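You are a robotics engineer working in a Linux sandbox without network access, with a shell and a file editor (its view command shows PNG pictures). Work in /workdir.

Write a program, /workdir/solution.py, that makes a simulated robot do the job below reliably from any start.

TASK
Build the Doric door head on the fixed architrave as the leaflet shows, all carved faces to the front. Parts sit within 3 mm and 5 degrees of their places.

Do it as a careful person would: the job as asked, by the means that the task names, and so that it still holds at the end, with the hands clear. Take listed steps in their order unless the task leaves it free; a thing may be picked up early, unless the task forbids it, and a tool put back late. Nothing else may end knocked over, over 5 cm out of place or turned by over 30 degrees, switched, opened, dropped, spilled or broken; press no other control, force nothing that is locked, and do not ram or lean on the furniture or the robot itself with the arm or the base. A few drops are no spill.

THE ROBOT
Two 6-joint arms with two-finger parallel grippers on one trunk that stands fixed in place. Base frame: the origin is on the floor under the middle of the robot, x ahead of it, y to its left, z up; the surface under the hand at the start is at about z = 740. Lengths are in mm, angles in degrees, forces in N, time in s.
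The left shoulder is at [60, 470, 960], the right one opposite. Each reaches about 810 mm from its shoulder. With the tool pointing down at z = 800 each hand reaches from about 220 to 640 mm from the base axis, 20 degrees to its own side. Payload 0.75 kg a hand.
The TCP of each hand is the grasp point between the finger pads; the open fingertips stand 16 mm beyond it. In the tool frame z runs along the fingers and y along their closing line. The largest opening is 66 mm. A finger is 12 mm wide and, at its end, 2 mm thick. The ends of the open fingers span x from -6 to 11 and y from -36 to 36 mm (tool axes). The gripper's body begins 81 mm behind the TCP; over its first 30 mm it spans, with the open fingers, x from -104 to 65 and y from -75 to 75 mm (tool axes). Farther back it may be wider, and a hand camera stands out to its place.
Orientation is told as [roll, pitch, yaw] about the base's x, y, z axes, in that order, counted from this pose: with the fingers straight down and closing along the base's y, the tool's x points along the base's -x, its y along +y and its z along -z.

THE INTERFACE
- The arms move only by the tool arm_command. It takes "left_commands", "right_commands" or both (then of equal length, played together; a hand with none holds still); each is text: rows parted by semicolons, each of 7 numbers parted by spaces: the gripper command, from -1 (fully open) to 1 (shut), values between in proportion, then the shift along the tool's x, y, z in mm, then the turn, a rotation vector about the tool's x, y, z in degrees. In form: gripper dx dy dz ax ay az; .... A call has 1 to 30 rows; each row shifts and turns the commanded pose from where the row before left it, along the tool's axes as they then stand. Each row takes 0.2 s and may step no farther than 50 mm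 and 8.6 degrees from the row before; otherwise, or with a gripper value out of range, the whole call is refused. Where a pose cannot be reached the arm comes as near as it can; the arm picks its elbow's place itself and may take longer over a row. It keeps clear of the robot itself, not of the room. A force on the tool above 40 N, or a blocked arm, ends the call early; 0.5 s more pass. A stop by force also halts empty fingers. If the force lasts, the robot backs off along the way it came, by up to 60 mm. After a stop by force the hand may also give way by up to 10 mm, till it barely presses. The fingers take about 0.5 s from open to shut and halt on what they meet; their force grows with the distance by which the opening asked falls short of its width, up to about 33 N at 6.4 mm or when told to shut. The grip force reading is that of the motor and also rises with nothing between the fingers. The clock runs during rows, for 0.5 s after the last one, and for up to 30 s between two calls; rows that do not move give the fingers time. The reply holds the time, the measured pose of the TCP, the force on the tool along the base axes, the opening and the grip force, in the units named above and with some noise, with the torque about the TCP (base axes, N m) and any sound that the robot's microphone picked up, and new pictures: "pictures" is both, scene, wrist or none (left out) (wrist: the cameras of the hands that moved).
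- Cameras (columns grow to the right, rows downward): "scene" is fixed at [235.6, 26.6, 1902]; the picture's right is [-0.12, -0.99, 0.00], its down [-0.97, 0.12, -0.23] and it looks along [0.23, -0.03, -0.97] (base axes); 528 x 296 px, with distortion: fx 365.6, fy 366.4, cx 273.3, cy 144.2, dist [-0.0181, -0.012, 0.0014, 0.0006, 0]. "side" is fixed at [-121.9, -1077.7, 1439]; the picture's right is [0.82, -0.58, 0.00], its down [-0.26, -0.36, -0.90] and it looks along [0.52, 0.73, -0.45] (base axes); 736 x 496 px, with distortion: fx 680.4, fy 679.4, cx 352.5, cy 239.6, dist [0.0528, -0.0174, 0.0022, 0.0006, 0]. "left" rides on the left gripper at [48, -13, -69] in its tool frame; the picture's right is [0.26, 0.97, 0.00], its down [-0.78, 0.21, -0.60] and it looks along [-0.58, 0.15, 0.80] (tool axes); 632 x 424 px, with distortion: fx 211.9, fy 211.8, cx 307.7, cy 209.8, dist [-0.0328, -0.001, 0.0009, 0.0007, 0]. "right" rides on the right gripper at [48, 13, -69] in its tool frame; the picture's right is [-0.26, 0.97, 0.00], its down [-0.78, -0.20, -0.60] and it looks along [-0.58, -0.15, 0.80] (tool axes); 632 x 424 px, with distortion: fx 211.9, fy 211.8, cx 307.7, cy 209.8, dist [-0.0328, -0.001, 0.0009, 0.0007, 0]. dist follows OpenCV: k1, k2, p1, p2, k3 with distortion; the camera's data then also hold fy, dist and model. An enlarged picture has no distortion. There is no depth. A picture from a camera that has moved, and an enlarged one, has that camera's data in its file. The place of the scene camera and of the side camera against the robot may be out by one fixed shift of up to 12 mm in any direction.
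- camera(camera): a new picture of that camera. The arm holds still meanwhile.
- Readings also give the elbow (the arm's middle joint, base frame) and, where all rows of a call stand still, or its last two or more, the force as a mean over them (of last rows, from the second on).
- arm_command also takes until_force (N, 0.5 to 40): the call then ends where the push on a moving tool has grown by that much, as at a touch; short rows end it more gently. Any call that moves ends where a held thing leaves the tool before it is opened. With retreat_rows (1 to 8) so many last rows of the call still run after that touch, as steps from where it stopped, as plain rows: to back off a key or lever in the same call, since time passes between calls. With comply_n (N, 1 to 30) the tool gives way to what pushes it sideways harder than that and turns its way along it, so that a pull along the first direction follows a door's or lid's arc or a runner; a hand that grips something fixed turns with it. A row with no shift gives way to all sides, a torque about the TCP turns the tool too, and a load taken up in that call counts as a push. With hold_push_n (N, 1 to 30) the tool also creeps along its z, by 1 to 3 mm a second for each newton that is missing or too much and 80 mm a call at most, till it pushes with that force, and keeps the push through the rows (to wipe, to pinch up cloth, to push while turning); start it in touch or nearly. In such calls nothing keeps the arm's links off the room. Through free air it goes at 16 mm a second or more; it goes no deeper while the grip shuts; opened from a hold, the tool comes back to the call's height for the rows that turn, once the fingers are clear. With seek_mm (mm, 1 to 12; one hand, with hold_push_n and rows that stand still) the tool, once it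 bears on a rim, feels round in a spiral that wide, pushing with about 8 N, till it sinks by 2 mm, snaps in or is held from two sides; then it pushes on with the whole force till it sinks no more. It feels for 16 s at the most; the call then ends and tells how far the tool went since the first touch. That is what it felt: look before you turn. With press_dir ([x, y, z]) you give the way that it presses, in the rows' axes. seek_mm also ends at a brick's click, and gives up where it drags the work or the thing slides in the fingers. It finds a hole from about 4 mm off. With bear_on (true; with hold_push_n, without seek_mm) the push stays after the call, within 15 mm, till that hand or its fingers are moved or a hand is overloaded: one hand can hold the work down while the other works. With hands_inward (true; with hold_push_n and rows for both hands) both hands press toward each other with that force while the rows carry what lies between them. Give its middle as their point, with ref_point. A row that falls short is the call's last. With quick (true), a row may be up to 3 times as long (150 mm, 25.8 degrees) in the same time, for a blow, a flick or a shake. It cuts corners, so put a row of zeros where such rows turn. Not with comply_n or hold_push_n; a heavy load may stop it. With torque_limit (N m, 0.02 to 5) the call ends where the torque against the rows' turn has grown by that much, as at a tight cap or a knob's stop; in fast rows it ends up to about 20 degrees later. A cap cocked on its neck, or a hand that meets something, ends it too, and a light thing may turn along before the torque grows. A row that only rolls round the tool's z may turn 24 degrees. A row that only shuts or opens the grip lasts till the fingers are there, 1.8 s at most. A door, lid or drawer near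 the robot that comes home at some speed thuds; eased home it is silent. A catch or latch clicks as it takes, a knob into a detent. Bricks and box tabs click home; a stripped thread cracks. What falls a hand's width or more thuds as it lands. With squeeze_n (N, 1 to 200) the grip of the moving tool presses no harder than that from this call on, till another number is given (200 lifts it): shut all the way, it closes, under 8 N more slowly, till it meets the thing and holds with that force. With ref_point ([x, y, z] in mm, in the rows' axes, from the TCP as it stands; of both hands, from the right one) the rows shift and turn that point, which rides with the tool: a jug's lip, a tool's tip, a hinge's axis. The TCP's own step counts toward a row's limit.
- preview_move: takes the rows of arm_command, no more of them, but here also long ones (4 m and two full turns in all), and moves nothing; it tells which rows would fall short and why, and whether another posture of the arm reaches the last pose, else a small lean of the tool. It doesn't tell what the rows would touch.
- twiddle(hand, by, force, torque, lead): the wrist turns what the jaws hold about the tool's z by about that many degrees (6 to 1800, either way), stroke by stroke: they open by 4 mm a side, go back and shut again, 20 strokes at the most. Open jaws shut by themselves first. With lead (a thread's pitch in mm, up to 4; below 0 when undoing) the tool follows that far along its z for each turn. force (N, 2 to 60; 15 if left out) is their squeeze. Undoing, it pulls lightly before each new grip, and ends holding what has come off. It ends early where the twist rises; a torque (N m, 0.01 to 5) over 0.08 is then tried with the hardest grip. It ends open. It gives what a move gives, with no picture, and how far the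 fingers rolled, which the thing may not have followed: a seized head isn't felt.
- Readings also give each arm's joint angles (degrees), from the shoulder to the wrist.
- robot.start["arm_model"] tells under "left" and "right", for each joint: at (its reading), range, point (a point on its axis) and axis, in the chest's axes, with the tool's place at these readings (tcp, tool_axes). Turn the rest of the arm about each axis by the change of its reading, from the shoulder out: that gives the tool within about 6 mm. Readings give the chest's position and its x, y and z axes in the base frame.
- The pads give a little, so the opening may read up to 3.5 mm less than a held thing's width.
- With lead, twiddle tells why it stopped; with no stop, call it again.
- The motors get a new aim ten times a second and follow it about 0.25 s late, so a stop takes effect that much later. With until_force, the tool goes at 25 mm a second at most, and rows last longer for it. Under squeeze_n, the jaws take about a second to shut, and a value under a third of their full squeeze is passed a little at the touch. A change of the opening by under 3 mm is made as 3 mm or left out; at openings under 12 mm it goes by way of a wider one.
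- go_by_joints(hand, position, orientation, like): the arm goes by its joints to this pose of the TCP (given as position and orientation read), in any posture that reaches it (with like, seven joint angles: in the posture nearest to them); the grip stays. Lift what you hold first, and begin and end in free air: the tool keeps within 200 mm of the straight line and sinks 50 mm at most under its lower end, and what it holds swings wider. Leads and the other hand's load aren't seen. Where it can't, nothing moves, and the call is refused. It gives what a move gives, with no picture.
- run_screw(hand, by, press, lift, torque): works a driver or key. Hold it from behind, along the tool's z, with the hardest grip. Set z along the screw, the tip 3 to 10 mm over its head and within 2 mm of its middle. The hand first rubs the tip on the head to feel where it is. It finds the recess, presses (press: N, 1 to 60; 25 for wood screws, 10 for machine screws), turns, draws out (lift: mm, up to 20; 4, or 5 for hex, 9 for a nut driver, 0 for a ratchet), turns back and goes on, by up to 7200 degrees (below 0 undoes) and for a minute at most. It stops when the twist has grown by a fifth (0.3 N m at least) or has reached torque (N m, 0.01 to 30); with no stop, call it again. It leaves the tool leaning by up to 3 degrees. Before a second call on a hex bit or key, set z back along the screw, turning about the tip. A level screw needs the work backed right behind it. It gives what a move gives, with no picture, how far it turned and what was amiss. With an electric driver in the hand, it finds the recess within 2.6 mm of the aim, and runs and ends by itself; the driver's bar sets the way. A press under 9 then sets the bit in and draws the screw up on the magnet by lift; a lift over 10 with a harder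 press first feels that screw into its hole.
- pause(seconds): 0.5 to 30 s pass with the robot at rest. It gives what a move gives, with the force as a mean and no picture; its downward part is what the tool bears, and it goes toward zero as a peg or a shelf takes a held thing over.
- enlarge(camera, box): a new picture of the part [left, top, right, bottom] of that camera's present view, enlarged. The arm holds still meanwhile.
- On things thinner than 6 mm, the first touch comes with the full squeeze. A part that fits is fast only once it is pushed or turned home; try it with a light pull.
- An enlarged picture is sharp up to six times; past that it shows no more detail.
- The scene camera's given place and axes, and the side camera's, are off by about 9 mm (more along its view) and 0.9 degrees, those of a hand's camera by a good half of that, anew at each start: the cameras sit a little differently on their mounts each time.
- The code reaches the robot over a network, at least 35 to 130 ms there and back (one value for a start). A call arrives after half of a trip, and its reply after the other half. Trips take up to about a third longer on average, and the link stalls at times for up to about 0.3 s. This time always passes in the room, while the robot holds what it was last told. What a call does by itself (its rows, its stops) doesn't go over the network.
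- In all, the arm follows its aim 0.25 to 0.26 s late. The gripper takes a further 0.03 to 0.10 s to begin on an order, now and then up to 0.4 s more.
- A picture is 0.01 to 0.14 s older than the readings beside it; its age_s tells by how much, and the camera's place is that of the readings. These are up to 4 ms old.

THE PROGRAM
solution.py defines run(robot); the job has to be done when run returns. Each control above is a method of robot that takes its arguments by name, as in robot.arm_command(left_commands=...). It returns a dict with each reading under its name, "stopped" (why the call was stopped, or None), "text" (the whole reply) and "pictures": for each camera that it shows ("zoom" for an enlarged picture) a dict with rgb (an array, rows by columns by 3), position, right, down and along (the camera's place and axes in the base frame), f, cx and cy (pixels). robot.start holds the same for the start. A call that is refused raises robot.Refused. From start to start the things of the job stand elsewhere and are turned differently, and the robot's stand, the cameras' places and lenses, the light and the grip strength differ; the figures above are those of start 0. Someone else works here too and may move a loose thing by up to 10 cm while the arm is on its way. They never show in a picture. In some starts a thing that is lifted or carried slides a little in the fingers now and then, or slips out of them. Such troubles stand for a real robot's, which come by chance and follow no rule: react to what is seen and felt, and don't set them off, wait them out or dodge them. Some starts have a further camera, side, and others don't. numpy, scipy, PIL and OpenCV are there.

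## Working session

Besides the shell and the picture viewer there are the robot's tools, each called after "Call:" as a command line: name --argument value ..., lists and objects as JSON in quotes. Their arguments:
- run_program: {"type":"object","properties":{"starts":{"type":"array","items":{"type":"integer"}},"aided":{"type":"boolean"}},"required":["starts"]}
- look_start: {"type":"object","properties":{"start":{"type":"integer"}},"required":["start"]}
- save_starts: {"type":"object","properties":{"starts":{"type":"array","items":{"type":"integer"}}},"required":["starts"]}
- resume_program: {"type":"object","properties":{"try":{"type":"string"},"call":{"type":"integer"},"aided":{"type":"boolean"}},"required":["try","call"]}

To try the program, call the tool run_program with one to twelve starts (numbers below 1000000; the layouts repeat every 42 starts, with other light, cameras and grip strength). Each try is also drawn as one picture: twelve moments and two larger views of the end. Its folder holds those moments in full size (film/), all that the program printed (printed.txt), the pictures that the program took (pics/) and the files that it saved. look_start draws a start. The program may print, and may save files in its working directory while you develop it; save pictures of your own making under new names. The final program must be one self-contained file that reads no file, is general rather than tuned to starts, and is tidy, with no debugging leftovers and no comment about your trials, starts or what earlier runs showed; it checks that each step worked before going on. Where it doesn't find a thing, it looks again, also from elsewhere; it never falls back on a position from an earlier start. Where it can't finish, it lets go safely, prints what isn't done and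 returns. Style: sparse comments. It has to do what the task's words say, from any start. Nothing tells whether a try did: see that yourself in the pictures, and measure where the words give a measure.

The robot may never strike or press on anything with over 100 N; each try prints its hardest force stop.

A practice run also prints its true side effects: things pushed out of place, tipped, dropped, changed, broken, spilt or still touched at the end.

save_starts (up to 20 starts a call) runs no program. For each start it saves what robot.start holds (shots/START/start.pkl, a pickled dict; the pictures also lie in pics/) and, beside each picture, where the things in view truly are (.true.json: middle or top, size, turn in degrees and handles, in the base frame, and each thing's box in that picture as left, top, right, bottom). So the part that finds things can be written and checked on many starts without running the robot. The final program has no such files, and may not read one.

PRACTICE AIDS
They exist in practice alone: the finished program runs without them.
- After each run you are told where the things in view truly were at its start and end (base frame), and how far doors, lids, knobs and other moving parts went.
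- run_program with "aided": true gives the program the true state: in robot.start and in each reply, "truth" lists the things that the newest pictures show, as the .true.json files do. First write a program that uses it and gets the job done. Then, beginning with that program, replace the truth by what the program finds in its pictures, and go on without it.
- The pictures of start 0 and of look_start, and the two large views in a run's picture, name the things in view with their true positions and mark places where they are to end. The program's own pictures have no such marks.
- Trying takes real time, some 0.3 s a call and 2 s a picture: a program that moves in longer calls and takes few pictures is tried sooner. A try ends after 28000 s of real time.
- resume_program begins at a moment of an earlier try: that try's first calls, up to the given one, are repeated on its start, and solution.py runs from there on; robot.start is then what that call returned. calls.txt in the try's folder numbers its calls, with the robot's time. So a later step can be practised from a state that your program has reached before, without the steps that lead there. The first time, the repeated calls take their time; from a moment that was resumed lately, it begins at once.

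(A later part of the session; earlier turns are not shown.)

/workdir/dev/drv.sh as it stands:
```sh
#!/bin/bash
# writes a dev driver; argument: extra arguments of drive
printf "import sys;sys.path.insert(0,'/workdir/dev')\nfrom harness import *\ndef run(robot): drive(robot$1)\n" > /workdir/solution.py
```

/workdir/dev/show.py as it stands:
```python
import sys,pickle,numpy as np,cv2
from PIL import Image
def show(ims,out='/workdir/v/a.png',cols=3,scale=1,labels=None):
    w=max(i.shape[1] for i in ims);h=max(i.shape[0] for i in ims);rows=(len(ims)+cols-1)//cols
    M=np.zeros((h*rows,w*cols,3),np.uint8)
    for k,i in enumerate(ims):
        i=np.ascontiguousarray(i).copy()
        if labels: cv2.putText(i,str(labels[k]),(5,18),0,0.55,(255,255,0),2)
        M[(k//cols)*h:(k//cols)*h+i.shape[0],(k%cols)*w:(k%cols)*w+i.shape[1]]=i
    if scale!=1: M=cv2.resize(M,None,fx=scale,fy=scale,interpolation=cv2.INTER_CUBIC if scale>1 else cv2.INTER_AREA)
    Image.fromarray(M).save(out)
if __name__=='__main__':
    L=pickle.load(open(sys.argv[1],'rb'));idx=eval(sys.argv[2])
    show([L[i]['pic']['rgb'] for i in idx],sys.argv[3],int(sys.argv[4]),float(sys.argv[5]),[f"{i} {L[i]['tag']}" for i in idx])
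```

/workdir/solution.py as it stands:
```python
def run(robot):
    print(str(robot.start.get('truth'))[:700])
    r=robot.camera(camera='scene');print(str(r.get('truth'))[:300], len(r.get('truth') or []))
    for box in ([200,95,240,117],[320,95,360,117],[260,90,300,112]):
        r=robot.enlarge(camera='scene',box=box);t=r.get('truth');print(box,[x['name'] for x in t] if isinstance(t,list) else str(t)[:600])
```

Call:
resume_program --try "045_start65" --call 773 --aided true

```text
start 65: the program ran to its end; ended at 1275 s after 4 calls; force stops 0; side effects: none; picture: runs/047_start65/film.png
truly, at the start (base frame, mm): grooved triglyph middle [379.0, -302.0, 779.0], turned -100.0 degrees; grooved triglyph middle [441.0, -434.0, 779.0], turned -94.0 degrees; grooved triglyph middle [532.0, -285.0, 779.0], turned -69.0 degrees; grooved triglyph middle [561.0, -455.0, 779.0], turned -91.0 degrees; rosette panel middle [632.0, -272.0, 773.0], turned -109.0 degrees; rosette panel middle [626.0, -415.0, 773.0], turned -111.0 degrees; rosette panel middle [702.0, -372.0, 773.0], turned -82.0 degrees; slotted dentil band middle [693.0, 228.0, 762.0], turned -8.0 degrees; dovetailed dentil middle [353.0, 88.0, 751.0], turned -89.0 degrees; dovetailed dentil middle [394.0, 25.0, 751.0], turned -89.0 degrees; dovetailed dentil middle [497.0, 110.0, 751.0], turned -107.0 degrees; dovetailed dentil middle [493.0, 0.0, 751.0], turned -102.0 degrees; dovetailed dentil middle [401.0, -23.0, 751.0], turned -74.0 degrees; dovetailed dentil middle [496.0, -82.0, 751.0], turned -65.0 degrees; dovetailed dentil middle [352.0, -91.0, 751.0], turned -99.0 degrees; dovetailed dentil middle [462.0, -171.0, 751.0], turned -104.0 degrees
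truly, at the end (base frame, mm): grooved triglyph middle [570.0, -77.0, 837.0], turned -90.0 degrees; grooved triglyph middle [570.0, 37.0, 837.0], turned -90.0 degrees; grooved triglyph middle [570.0, 151.0, 837.0], turned -90.0 degrees; grooved triglyph middle [570.0, -191.0, 837.0], turned -90.0 degrees; rosette panel middle [570.0, -134.0, 831.0], turned -90.0 degrees; rosette panel middle [570.0, -20.0, 831.0], turned -90.0 degrees; rosette panel middle [570.0, 94.0, 831.0], turned -90.0 degrees; slotted dentil band middle [569.0, -19.0, 886.0], turned -90.0 degrees; dovetailed dentil middle [543.0, 156.0, 888.0], turned -90.0 degrees; dovetailed dentil middle [544.0, -144.0, 888.0], turned -90.0 degrees; dovetailed dentil middle [543.0, 56.0, 888.0], turned -90.0 degrees; dovetailed dentil middle [543.0, 6.0, 888.0], turned -89.0 degrees; dovetailed dentil middle [543.0, 106.0, 888.0], turned -90.0 degrees; dovetailed dentil middle [543.0, -44.0, 888.0], turned -90.0 degrees; dovetailed dentil middle [544.0, -194.0, 888.0], turned -90.0 degrees; dovetailed dentil middle [543.0, -94.0, 888.0], turned -90.0 degrees
[{'name': 'grooved triglyph', 'centre': [570.0, -77.0, 837.0], 'size': [52.0, 40.0, 78.0], 'yaw': -90.0, 'tilt': 0, 'foot_top_z': [798.0, 876.0]}, {'name': 'grooved triglyph', 'centre': [570.0, 37.0, 837.0], 'size': [52.0, 40.0, 78.0], 'yaw': -90.0, 'tilt': 0, 'foot_top_z': [798.0, 876.0]}, {'name': 'grooved triglyph', 'centre': [570.0, 151.0, 837.0], 'size': [52.0, 40.0, 78.0], 'yaw': -90.0, 'tilt': 0, 'foot_top_z': [798.0, 876.0]}, {'name': 'grooved triglyph', 'centre': [570.0, -191.0, 837.0], 'size': [52.0, 40.0, 78.0], 'yaw': -90.0, 'tilt': 0, 'foot_top_z': [798.0, 876.0]}, {'name': 'rosette panel', 'centre': [570.0, -134.0, 831.0], 'size': [74.0, 33.0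, 66.0], 'yaw': -90.0, 'tilt': 0, 'f
[{'name': 'grooved triglyph', 'centre': [570.0, -77.0, 837.0], 'size': [52.0, 40.0, 78.0], 'yaw': -90.0, 'tilt': 0, 'foot_top_z': [798.0, 876.0]}, {'name': 'grooved triglyph', 'centre': [570.0, 37.0, 837.0], 'size': [52.0, 40.0, 78.0], 'yaw': -90.0, 'tilt': 0, 'foot_top_z': [798.0, 876.0]}, {'name': 16
[200, 95, 240, 117] ['grooved triglyph', 'grooved triglyph', 'grooved triglyph', 'grooved triglyph', 'rosette panel', 'rosette panel', 'rosette panel', 'slotted dentil band', 'dovetailed dentil', 'dovetailed dentil', 'dovetailed dentil', 'dovetailed dentil', 'dovetailed dentil', 'dovetailed dentil', 'dovetailed dentil', 'dovetailed dentil']
[320, 95, 360, 117] ['grooved triglyph', 'grooved triglyph', 'grooved triglyph', 'grooved triglyph', 'rosette panel', 'rosette panel', 'rosette panel', 'slotted dentil band', 'dovetailed dentil', 'dovetailed dentil', 'dovetailed dentil', 'dovetailed dentil', 'dovetailed dentil', 'dovetailed dentil', 'dovetailed dentil', 'dovetailed dentil']
[260, 90, 300, 112] ['grooved triglyph', 'grooved triglyph', 'grooved triglyph', 'grooved triglyph', 'rosette panel', 'rosette panel', 'rosette panel', 'slotted dentil band', 'dovetailed dentil', 'dovetailed dentil', 'dovetailed dentil', 'dovetailed dentil', 'dovetailed dentil', 'dovetailed dentil', 'dovetailed dentil', 'dovetailed dentil']
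```

```bash
cd /workdir; cat dev/seen.py; tail -22 runs/045_start65/log.txt | cut -c1-170
```

```text
import sys;sys.path.insert(0,'/workdir/dev')
from harness import *
from show import show
def records(d):
    "looks of a run with their pictures"
    L=load('/workdir/runs/%s/calls.pkl'%d);out=[]
    for s in load('/workdir/runs/%s/seen.pkl'%d):
        s['data']=[list(L[i][2]['pictures'].values())[0] for i in range(s['n']-s['k']+1,s['n']+1)];out.append(s)
    return out
def picture(d,calls,scale=1,cols=3,draw=True,which=-1):
    R=records(d);ims=[];lab=[]
    for n in calls:
        rs=[s for s in R if s['n']==n]
        if not rs: continue
        lk=rs[0];B=[Body(k,T) for k,T,_ in lk['bodies']];p=Picture(lk['data'][which]);oth=fingers(lk['tool'],lk['gap'])
        im=overlay(p,lk['C'],B if draw else [],oth,scale,(0,255,255))
        if len(rs)>1 and draw: im=overlay(p,lk['C'],[Body(k,T) for k,T,_ in rs[-1]['bodies']],oth,scale,(255,0,255),im)
        ims.append(im);lab.append(n)
    show(ims,cols=cols,labels=lab)
if __name__=='__main__': picture(sys.argv[1],eval(sys.argv[2]),*map(eval,sys.argv[3:]))
  MISS crown 0 0.3 17.49 [ 0.5  0.5 -0.1 -0.   0.  -0. ] 0.35 25.39 [ 0.8  1.8  1.9  0.2 -0.1  0. ]
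  look r blur 0.46 score 0.42 132 [-0.  -0.1 -0.  -0.   0.  -0. ] []
   # 761
  refit crown 0.52 193 [ 1.3 -0.1 -0.2  0.1  0.2  0.2]
  refit crown 0.59 192 [ 1.9  0.3 -0.1  0.3  0.2  0.1]
  MISS crown 0 0.52 61.79 [ 1.8 -0.1 -0.4  0.1  0.2  0.2] 0.59 74.12 [ 2.1  0.4 -1.   0.3  0.2  0.1]
  look l blur 1.01 score 0.48 1151 [ 0.3 -0.2 -0.5  0.1 -0.  -0.1] []
   # 766
  refit crown 0.49 199 [-0.2 -0.1 -0.6 -0.   0.4  0. ]
  refit crown 0.54 446 [-0.1  0.3 -0.1  0.   0.3  0. ]
  refit crown 0.56 225 [-1.5 -0.6 -0.7  0.   1.8  0.4]
  refit crown 0.48 553 [-0.7 -0.2  0.7  0.1 -2.6 -0.1]
  MISS crown 0 0.54 149.69 [-0.5  0.2 -0.7  0.   0.7  0. ] 0.48 153.28 [-2.8 -0.8  0.1  0.1 -0.8  0.3]
  look r blur 1.01 score 0.47 633 [-0.4 -0.6 -0.4 -0.   0.1 -0.1] []
   # 770
  refit crown 0.38 313 [-0.4  0.4 -0.3  0.  -0.3 -0. ]
  refit crown 0.43 661 [-0.5  0.6  0.1 -0.  -0.  -0. ]
  refit crown 0.42 313 [-1.5  1.4 -0.1  0.1 -0.5  0.1]
  refit crown 0.43 658 [-0.6  0.3  0.1 -0.   0.1  0. ]
  MISS crown 0 0.43 149.85 [-0.9  1.  -0.3  0.  -0.3 -0. ] 0.43 151.87 [-1.7  1.6 -0.2  0.  -0.3  0.1]
DONE {'triglyph': 0, 'panel': 0, 'band': 0, 'dentil': 0, 'corona': 0, 'crown': 0}
SAVED 773 t 1274.3 real 845.7 cpu 117.78
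```

```bash
cd /workdir; python dev/seen.py 045_start65 "[766,770]" 1 2 False 0; ls runs/045_start65/pics | tail -8
```

```text
810_left.json
810_left.png
811_zoom.json
811_zoom.png
815_right.json
815_right.png
816_zoom.json
816_zoom.png
```

View /workdir/v/a.png

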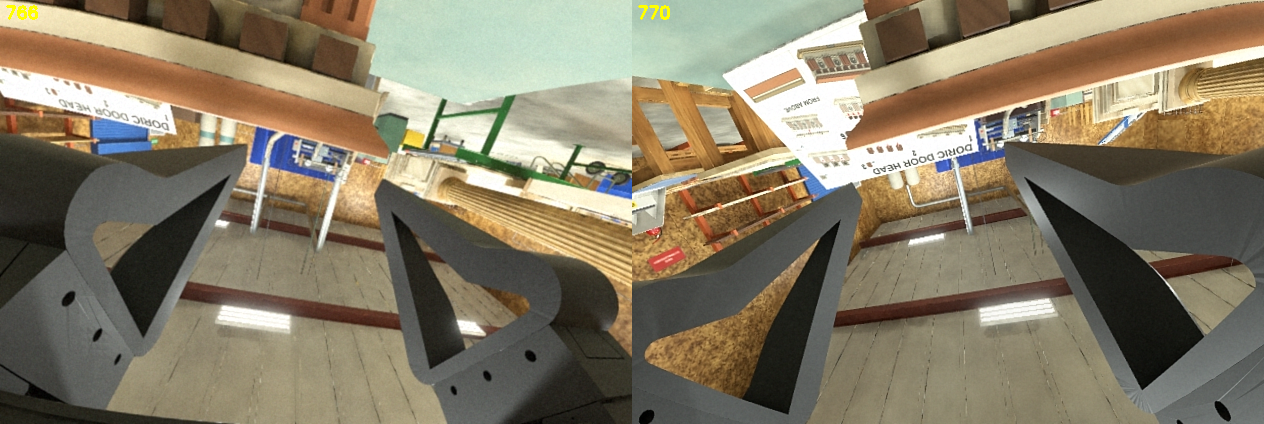

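```bash
cd /workdir; cat src/header.txt src/overhead.py src/geometry.py
```

```text
"""Builds the Doric door head.

The parts are found in the scene camera's pictures. Each hand's camera is fitted to models of the parts, which
calibrates that arm, measures how a part sits in the fingers, steers it into its seat and checks it there.
"""
from arms import *


# ---------------------------------------------------------------- the view from above

FAR_X, LEFT_Y, DEPTH = 1040, 700, 900


def overhead(robot, fix):
    """Enlarged scene pictures, stitched into a view straight down with one pixel to the millimetre."""
    data = robot.camera(camera='scene')['pictures']['scene']
    wide = Picture(data)
    C = fix @ wide.given
    x, y, height = C[:3, 3] - TABLE_Z * UP
    axes = np.array([[0, -1, 0], [-1, 0, 0], [0, 0, -1.0]])
    K = np.array([[height, 0, LEFT_Y - y], [0, height, FAR_X - x], [0, 0, 1]])
    spots = np.array(list(product(range(200, 961, 20), range(-580, 581, 20), (TABLE_Z, TABLE_Z + 80))))
    uv = wide.project(apply(inv(C), spots))
    uv = uv[wide.inside(uv, 0)]
    tile, first = wide.size / 4, uv.min(0)
    views = [data]
    for cell in np.unique((uv - first) // (0.93 * tile), axis=0):
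        corner = np.clip(first + 0.93 * tile * cell - 2, 0, wide.size - tile).astype(int)
        views.append(robot.enlarge(camera='scene', box=[*corner.tolist(), *(corner + tile).astype(int).tolist()])['pictures']['zoom'])
    rgb = np.zeros((DEPTH, 2 * LEFT_Y, 3), np.uint8)
    for v in views:
        k = np.array([[v['f'], 0, v['cx']], [0, v.get('fy', v['f']), v['cy']], [0, 0, 1]])
        warp = K @ axes @ (fix @ camera_pose(v))[:3, :3] @ np.linalg.inv(k)
        layer = cv2.warpPerspective(v['rgb'], warp, rgb.shape[1::-1], flags=cv2.INTER_CUBIC, borderMode=cv2.BORDER_REPLICATE)
        covers = cv2.warpPerspective(v['rgb'][..., 0] | 1, warp, rgb.shape[1::-1], flags=cv2.INTER_NEAREST) > 0
        gain = np.median((rgb[covers][::50] + 1.0) / (layer[covers][::50] + 1.0), 0) if v is not data and covers.any() else 0.8
        rgb[covers] = np.clip(layer[covers] * gain, 1, 255)
    return Picture(dict(rgb=rgb, f=height, cx=K[0, 2], cy=K[1, 2], position=C[:3, 3], right=axes[0], down=axes[1], along=axes[2]))


TINTS = dict(leaflet=(0.06, 0.9), architrave=(0.08, 0.36), corona=(0.08, 0.3), band=(0.08, 0.3), crown=(0.3, 0.9),
             triglyph=(0.28, 0.9), panel=(0.07, 0.29), dentil=(0.24, 0.62))
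LYING = spread((15, 15, 0.2), (0.2, 0.2, 15))


def laid(shape, R, spot):
    """The pose of a part turned by R that rests with its middle over a spot."""
    p = spot - R @ shape.middle
    p[2] = spot[2] - (shape.corners @ R[2]).min()
    return pose(R, p)


class TopView:
    """Finds parts in the view from above by their tint and outline; it works at half size."""

    def __init__(self, pic, C):
        self.pic, self.C = pic, C
        self.red = cv2.resize(pic.red - np.median(pic.red[150:750, 200:1200]), None, fx=0.5, fy=0.5, interpolation=cv2.INTER_AREA)
        green = ((np.abs(self.red) < 0.055) & (pic.rgb[::2, ::2, 1] > 0)).astype('u1')
        _, labels, stats, _ = cv2.connectedComponentsWithStats(cv2.morphologyEx(green, cv2.MORPH_OPEN, np.ones((9, 9))))
        table = cv2.minAreaRect(hull2(np.argwhere(labels == 1 + stats[1:, 4].argmax())[:, ::-1]))
        self.spare = cv2.fillConvexPoly(np.zeros(green.shape, 'f4'), hull2(cv2.boxPoints(table)), 1)
        self.known = []

    def silhouette(self, body):
        uv = [(self.pic.project(apply(inv(self.C) @ body.T, piece)) - 0.5) / 2 for piece in body.shape.pieces]
        corner = np.floor(np.vstack(uv).min(0)).astype(int) - 3
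        mask = np.zeros((np.ceil(np.vstack(uv).max(0)).astype(int) + 4 - corner)[::-1], 'u1')
        for points in uv:
            cv2.fillConvexPoly(mask, hull2(8 * (points - corner)), 1, shift=3)
        return mask, corner

    def claim(self, body):
        mask, corner = self.silhouette(body)
        self.spare *= 1 - cv2.warpAffine(cv2.dilate(mask, np.ones((3, 3))), np.c_[np.eye(2), corner], self.spare.shape[::-1])
        self.known.append(body)

    def tint(self, kind):
        lo, hi = TINTS[kind]
        tint = np.clip(np.minimum(self.red - lo, hi - self.red) / 0.03, -1, 1)
        if kind == 'leaflet':
            tint = cv2.morphologyEx(cv2.morphologyEx(tint, cv2.MORPH_CLOSE, np.ones((5, 5))), cv2.MORPH_OPEN, np.ones((49, 49)))
        return tint * self.spare

    def slide(self, body, tint, reach):
        """The best place for a body within `reach` pixels, and how well its silhouette suits there."""
        mask, corner = self.silhouette(body)
        ring = cv2.dilate(mask, np.ones((5, 5))) - mask
        pattern, r = (mask / mask.sum() - 0.6 * (body.kind != 'leaflet') * ring / ring.sum()).astype('f4'), int(reach / 2)
        window = cv2.warpAffine(tint, np.c_[np.eye(2), r - corner], (mask.shape[1] + 2 * r, mask.shape[0] + 2 * r))
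        _, score, _, (u, v) = cv2.minMaxLoc(cv2.matchTemplate(window, pattern, cv2.TM_CCORR))
        middle = body.middle
        spot = self.spot(self.pic.project(apply(inv(self.C), middle[None]))[0] + 2 * vec(u - r, v - r), middle[2])
        return score / 1.6, body.moved(at(*(spot - middle)) @ body.T)

    def spot(self, uv, z):
        ray = self.C[:3, :3] @ self.pic.rays(uv)[0]
        return self.C[:3, 3] + ray * (z - self.C[2, 3]) / ray[2]

    def blobs(self, tint, area):
        """The patches of a tint that cover more than so many pixels, each with a pixel deep inside it."""
        _, labels, stats, _ = cv2.connectedComponentsWithStats(cv2.morphologyEx((tint > 0).astype('u1'), cv2.MORPH_OPEN, np.ones((4, 4))))
        for i in np.argsort(-stats[1:, 4]) + 1:
            if 4 * stats[i, 4] > area:
                depth = cv2.distanceTransform((labels == i).astype('u1'), cv2.DIST_L2, 3)
                core = np.argwhere(depth > 0.75 * depth.max())
                yield tuple(stats[i]), 2.0 * core[norm(core - core.mean(0)).argmin(), ::-1]

    def refine(self, body, tint):
        if body.kind == 'leaflet':
            return self.slide(body, tint, 6)
        fit = Fit([self.pic], self.C, None, [body], {body: (body.T, LYING)}, self.known, (4, 3, 2, 1.2, 0.8, 0.8), 200)
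        body = body.moved(fit.T[body])
        return max(self.slide(body, tint, 3)[0], 0) * fit.score, body

    def explain(self, kind, blob, tint, rests):
        """The pose of that kind of part that suits a blob best."""
        shape = SHAPES[kind]
        spot, size = np.r_[self.spot(blob, TABLE_Z + shape.middle[2])[:2], TABLE_Z], norm(shape.hi - shape.lo)
        yaws = np.arange(-105, -74, 1.5) if kind in ('leaflet', 'architrave') else np.arange(0, 360, 2.5 if size > 200 else 12)
        tried = [self.slide(Body(kind, laid(shape, rz(yaw) @ R, spot)), tint, min(0.5 * size, 120)) for R in rests for yaw in yaws]
        tried.sort(key=lambda t: -t[0])
        picked = []
        for score, body in tried:
            if score > max(0.2, tried[0][0] - 0.2) and all(apart(body.T, other.T)[1] > 28 for other in picked):
                picked.append(body)
        results = [self.refine(self.slide(body, tint, 10)[1], tint) for body in picked[:4 + 4 * len(rests)]]
        return max(((score * (1 if body.T[2, 2] > 0.9 else 0.9), body) for score, body in results), default=(0, None), key=lambda r: r[0])

    def find(self, kind, count, tumbled=False):
        """Up to `count` parts of a kind among what is not yet claimed."""
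        sizes = np.sort(SHAPES[kind].hi - SHAPES[kind].lo)
        rests = RESTS[:1 if not tumbled else 4 if sizes[2] > 200 else 6]
        found, results = [], {}
        while len(found) < count:
            tint = self.tint(kind)
            blobs = self.blobs(tint, 0.3 * sizes[0] * sizes[2 if sizes[2] > 200 else 1])
            results = {key: results.get(key) or self.explain(kind, blob, tint, rests) for key, blob in blobs}
            score, body = max(results.values(), default=(0, None), key=lambda r: r[0])
            if score < 0.17:
                break
            note('  found', kind, score, body.middle, rotvec(body.T[:3, :3]))  #D
            self.claim(body)
            found.append(body)
            results = {key: r for key, r in results.items() if r[1] is None or norm(r[1].middle - body.middle) > 2 * sizes[2]}
        return found


class CloseView(TopView):
    """The same for a hand's picture, in which a stray part may also be seen against the known ones."""

    def __init__(self, pic, C, known):
        self.pic, self.C = pic, C
        red = cv2.resize(pic.red, None, fx=0.5, fy=0.5, interpolation=cv2.INTER_AREA)
        uv = 2.0 * np.argwhere(np.ones(red.shape))[:, ::-1] + 0.5
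        self.stuff = cast(known, C[:3, 3], pic.rays(uv) @ C[:3, :3].T)[1].reshape(red.shape)
        self.red = red - np.median(np.append(red[self.stuff == TABLE], 0))

    def tint(self, kind):
        own, behind = REDNESS[SHAPES[kind].stuff[0]], REDNESS[self.stuff]
        self.spare = cv2.erode(((self.stuff < PAPER) & (np.abs(own - behind) > 0.15)).astype('f4'), np.ones((3, 3)))
        unlike = np.clip((np.abs(self.red - behind) - np.where(self.stuff == TABLE, 0, 0.14)) / 0.03, -1, 1)
        return np.minimum(super().tint(kind), unlike * self.spare).astype('f4')
from collections import Counter
from itertools import product

import cv2
import numpy as np
from scipy.spatial import ConvexHull, cKDTree

RAD = np.pi / 180
DOWN = np.diag([-1.0, 1.0, -1.0])
UP = np.array([0.0, 0.0, 1.0])
TABLE_Z = 740.0


# ---------------------------------------------------------------- poses (4 x 4, mm and degrees)

def vec(*a):
    return np.array(a, float)


def norm(v, axis=-1):
    return np.linalg.norm(v, axis=axis)


def unit(v):
    return v / norm(v)[..., None]


def rot(v):
    return cv2.Rodrigues(np.asarray(v, float) * RAD)[0]


def rotvec(R):
    v = vec(R[2, 1] - R[1, 2], R[0, 2] - R[2, 0], R[1, 0] - R[0, 1]) / 2
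    sin, cos = norm(v), (np.trace(R) - 1) / 2
    if cos < -0.999:
        return cv2.Rodrigues(np.ascontiguousarray(R))[0].ravel() / RAD
    return v * np.arctan2(sin, cos) / RAD / max(sin, 1e-12)


def rx(deg):
    return rot((deg, 0, 0))


def ry(deg):
    return rot((0, deg, 0))


def rz(deg):
    return rot((0, 0, deg))


def pose(R=None, p=(0, 0, 0)):
    T = np.eye(4)
    if R is not None:
        T[:3, :3] = R
    T[:3, 3] = p
    return T


def at(x=0.0, y=0.0, z=0.0):
    return pose(None, (x, y, z))


def inv(T):
    return pose(T[:3, :3].T, -T[:3, :3].T @ T[:3, 3])


def apply(T, P):
    if T.ndim > 2:
        return P @ T[:, :3, :3].transpose(0, 2, 1) + T[:, None, :3, 3]
    return P @ T[:3, :3].T + T[:3, 3]


def raised(T, by):
    return at(z=by) @ T


def apart(A, B):
    return norm(A[:3, 3] - B[:3, 3]), norm(rotvec(A[:3, :3].T @ B[:3, :3]))


def blend(A, B, s):
    return pose(A[:3, :3] @ rot(s * rotvec(A[:3, :3].T @ B[:3, :3])), (1 - s) * A[:3, 3] + s * B[:3, 3])


def nudge(T, d, about):
    """T shifted by d[:3] and turned by d[3:] about a point."""
    R = rot(d[3:])
    return pose(R @ T[:3, :3], about + R @ (T[:3, 3] - about) + d[:3])


def offset(T, T0, about):
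    """The nudge that takes T0 to T."""
    D = T @ inv(T0)
    return np.r_[apply(D, about) - about, rotvec(D[:3, :3])]


def spread(mm, deg):
    return np.diag(np.r_[np.broadcast_to(mm, 3), np.broadcast_to(deg, 3)] ** 2.0)


class Chain:
    """An arm's joints: azimuth, shoulder, elbow, forearm roll, wrist pitch, wrist roll."""
    UPPER, FORE, HAND, CRANK = 305.94, 300.0, 199.7, 11.31
    LOW = vec(-115, -90, 24, -150, 14, -165)
    HIGH = vec(115, 66, 160, 150, 118, 165)
    FLANGE = np.array([[0, 0, 1.0], [0, 1, 0], [-1, 0, 0]])

    def __init__(self, shoulder):
        self.shoulder = shoulder

    def frames(self, q):
        R1 = rz(q[0])
        elbow = self.shoulder + R1 @ ry(q[1] + self.CRANK)[:, 2] * self.UPPER
        R3 = R1 @ ry(q[1] + q[2] - 90)
        wrist = elbow + R3[:, 0] * self.FORE
        R4 = R3 @ rx(q[3])
        R5 = R4 @ ry(q[4])
        T = pose(R5 @ rx(q[5]) @ self.FLANGE, wrist + R5[:, 0] * self.HAND)
        axes = np.array([UP, R1[:, 1], R1[:, 1], R3[:, 0], R4[:, 1], R5[:, 0]])
        return T, np.array([self.shoulder, self.shoulder, elbow, wrist, wrist, wrist]), axes

    def tool(self, q):
        return self.frames(q)[0]

    def jacobian(self, q, about):
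        _, points, axes = self.frames(q)
        return np.vstack([np.cross(axes, about - points).T * RAD, axes.T])

    def joints(self, T):
        """The angles for one tool pose or for an array of them; out of reach, the arm is straight."""
        x, y, z = np.moveaxis(T[..., :3, 3] - T[..., :3, 2] * self.HAND - self.shoulder, -1, 0)
        azimuth = np.arctan2(y, x)
        bend = np.arccos(np.clip((x * x + y * y + z * z - self.UPPER ** 2 - self.FORE ** 2) / (2 * self.UPPER * self.FORE), -1, 1))
        lean = np.arctan2(np.hypot(x, y), z) - np.arctan2(self.FORE * np.sin(bend), self.UPPER + self.FORE * np.cos(bend))
        out = np.stack([np.cos(azimuth), np.sin(azimuth), 0 * x], -1)
        along = out * np.sin(lean + bend)[..., None] + UP * np.cos(lean + bend)[..., None]
        across = np.cross(UP, out)
        M = np.stack([along, across, np.cross(along, across)], -2) @ T[..., :3, :3] @ self.FLANGE.T
        return np.stack([azimuth, lean - self.CRANK * RAD, bend + self.CRANK * RAD, np.arctan2(M[..., 1, 0], -M[..., 2, 0]),
                         np.arccos(np.clip(M[..., 0, 0], -1, 1)), np.arctan2(M[..., 0, 1], M[..., 0, 2])], -1) / RAD

    def allows(self, q, slack=0.0):
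        return ((q > self.LOW - slack) & (q < self.HIGH + slack)).all(-1)
```

```bash
cd /workdir; cat dev/slips.py; python dev/slips.py '0[2-4]*' 2>&1 | tail -40
```

```text
import sys,re,glob;sys.path.insert(0,'/workdir/dev')
from harness import *
for f in sorted(glob.glob('/workdir/runs/0[123]*/log.txt')):
    txt=open(f).read();L=None
    for seg in txt.split('SAVED ')[1:]:
        m=re.search(r'SETBACK (\d+) (.*(left the tool|slipped out|passed its limit).*)',seg)
        if not m: continue
        if not os.path.exists(f.replace('log.txt','calls.pkl')): print(f,m.group(2)[:60],re.findall(r'PICK (\w+)',seg));continue
        L=L or load(f.replace('log.txt','calls.pkl'));n=int(m.group(1));k=re.search(r'PICK (\w+)',seg)
        base=int(txt.split('SAVED ')[1].split()[0]);
        if n>=len(L): continue
        r=L[n][2];h='left' if 'left_commands' in L[n][1] else 'right'
        g=[c for c in L[max(1,n-25):n] if c[0]=='arm_command' and c[2][h+'_finger_gap']<64 and c[1].get(h+'_commands','').startswith('1.0')]
        print(f.split('/')[-2],n,k and k.group(1),m.group(3),h,np.round(r[h+'_position']),'two' if len([a for a in L[n][1] if 'commands' in a])>1 else '',m.group(2)[:9],'DONE' in txt and txt.split('DONE')[-1][:12])
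/workdir/runs/018_start1/log.txt a move was stopped: stopped in row 6 (right hand): the held  ['panel']
/workdir/runs/018_start1/log.txt a move was stopped: stopped in row 6 (right hand): the held  ['panel']
/workdir/runs/018_start1/log.txt a move was stopped: stopped in row 30 (right hand): the held ['panel']
/workdir/runs/020_start0/log.txt a move was stopped: stopped in row 6 (right hand): the held  ['triglyph']
/workdir/runs/020_start2/log.txt a move was stopped: stopped in row 6 (left hand): the held t ['corona']
/workdir/runs/020_start3/log.txt a move was stopped: stopped in row 4 (left hand): the force  ['band']
/workdir/runs/020_start4/log.txt a move was stopped: stopped in row 5 (left hand): the force  ['band']
/workdir/runs/020_start6/log.txt a move was stopped: stopped in row 5 (left hand): the force  ['band']
022_start11 804 crown left the tool left [353. -22. 854.]  in row 22  {'triglyph'
022_start8 123 triglyph left the tool left [462.   2. 878.]  in row 8   {'triglyph'
022_start8 318 panel passed its limit left [582. 112. 929.]  in row 3   {'triglyph'
022_start9 124 triglyph left the tool right [ 468. -426.  897.]  in row 4   stopped
SAV
024_start17 381 band passed its limit left [717. 254. 786.]  in row 4   {'triglyph'
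025_start14 875 corona passed its limit left [731. 328. 775.]  in row 4   {'triglyph'
025_start9 688 corona left the tool left [364. 166. 852.] two in row 4   {'triglyph'
026_start12 418 panel passed its limit right [ 561. -151.  917.]  in row 3   {'triglyph'
026_start12 827 panel passed its limit right [558. -24. 878.]  in row 9   {'triglyph'
032_start22 374 band left the tool left [337. 167. 893.] two in row 5   {'triglyph'
032_start22 794 crown passed its limit left [713. 444. 807.]  in row 5   {'triglyph'
032_start27 382 band passed its limit left [703. 231. 800.]  in row 5   {'triglyph'
```

```bash
cd /workdir; bash dev/drv.sh ",limit=8"; df -h . | tail -1; du -sh runs
```

```text
/dev/vda        252G   17G   65G  21% /
14G	runs
```

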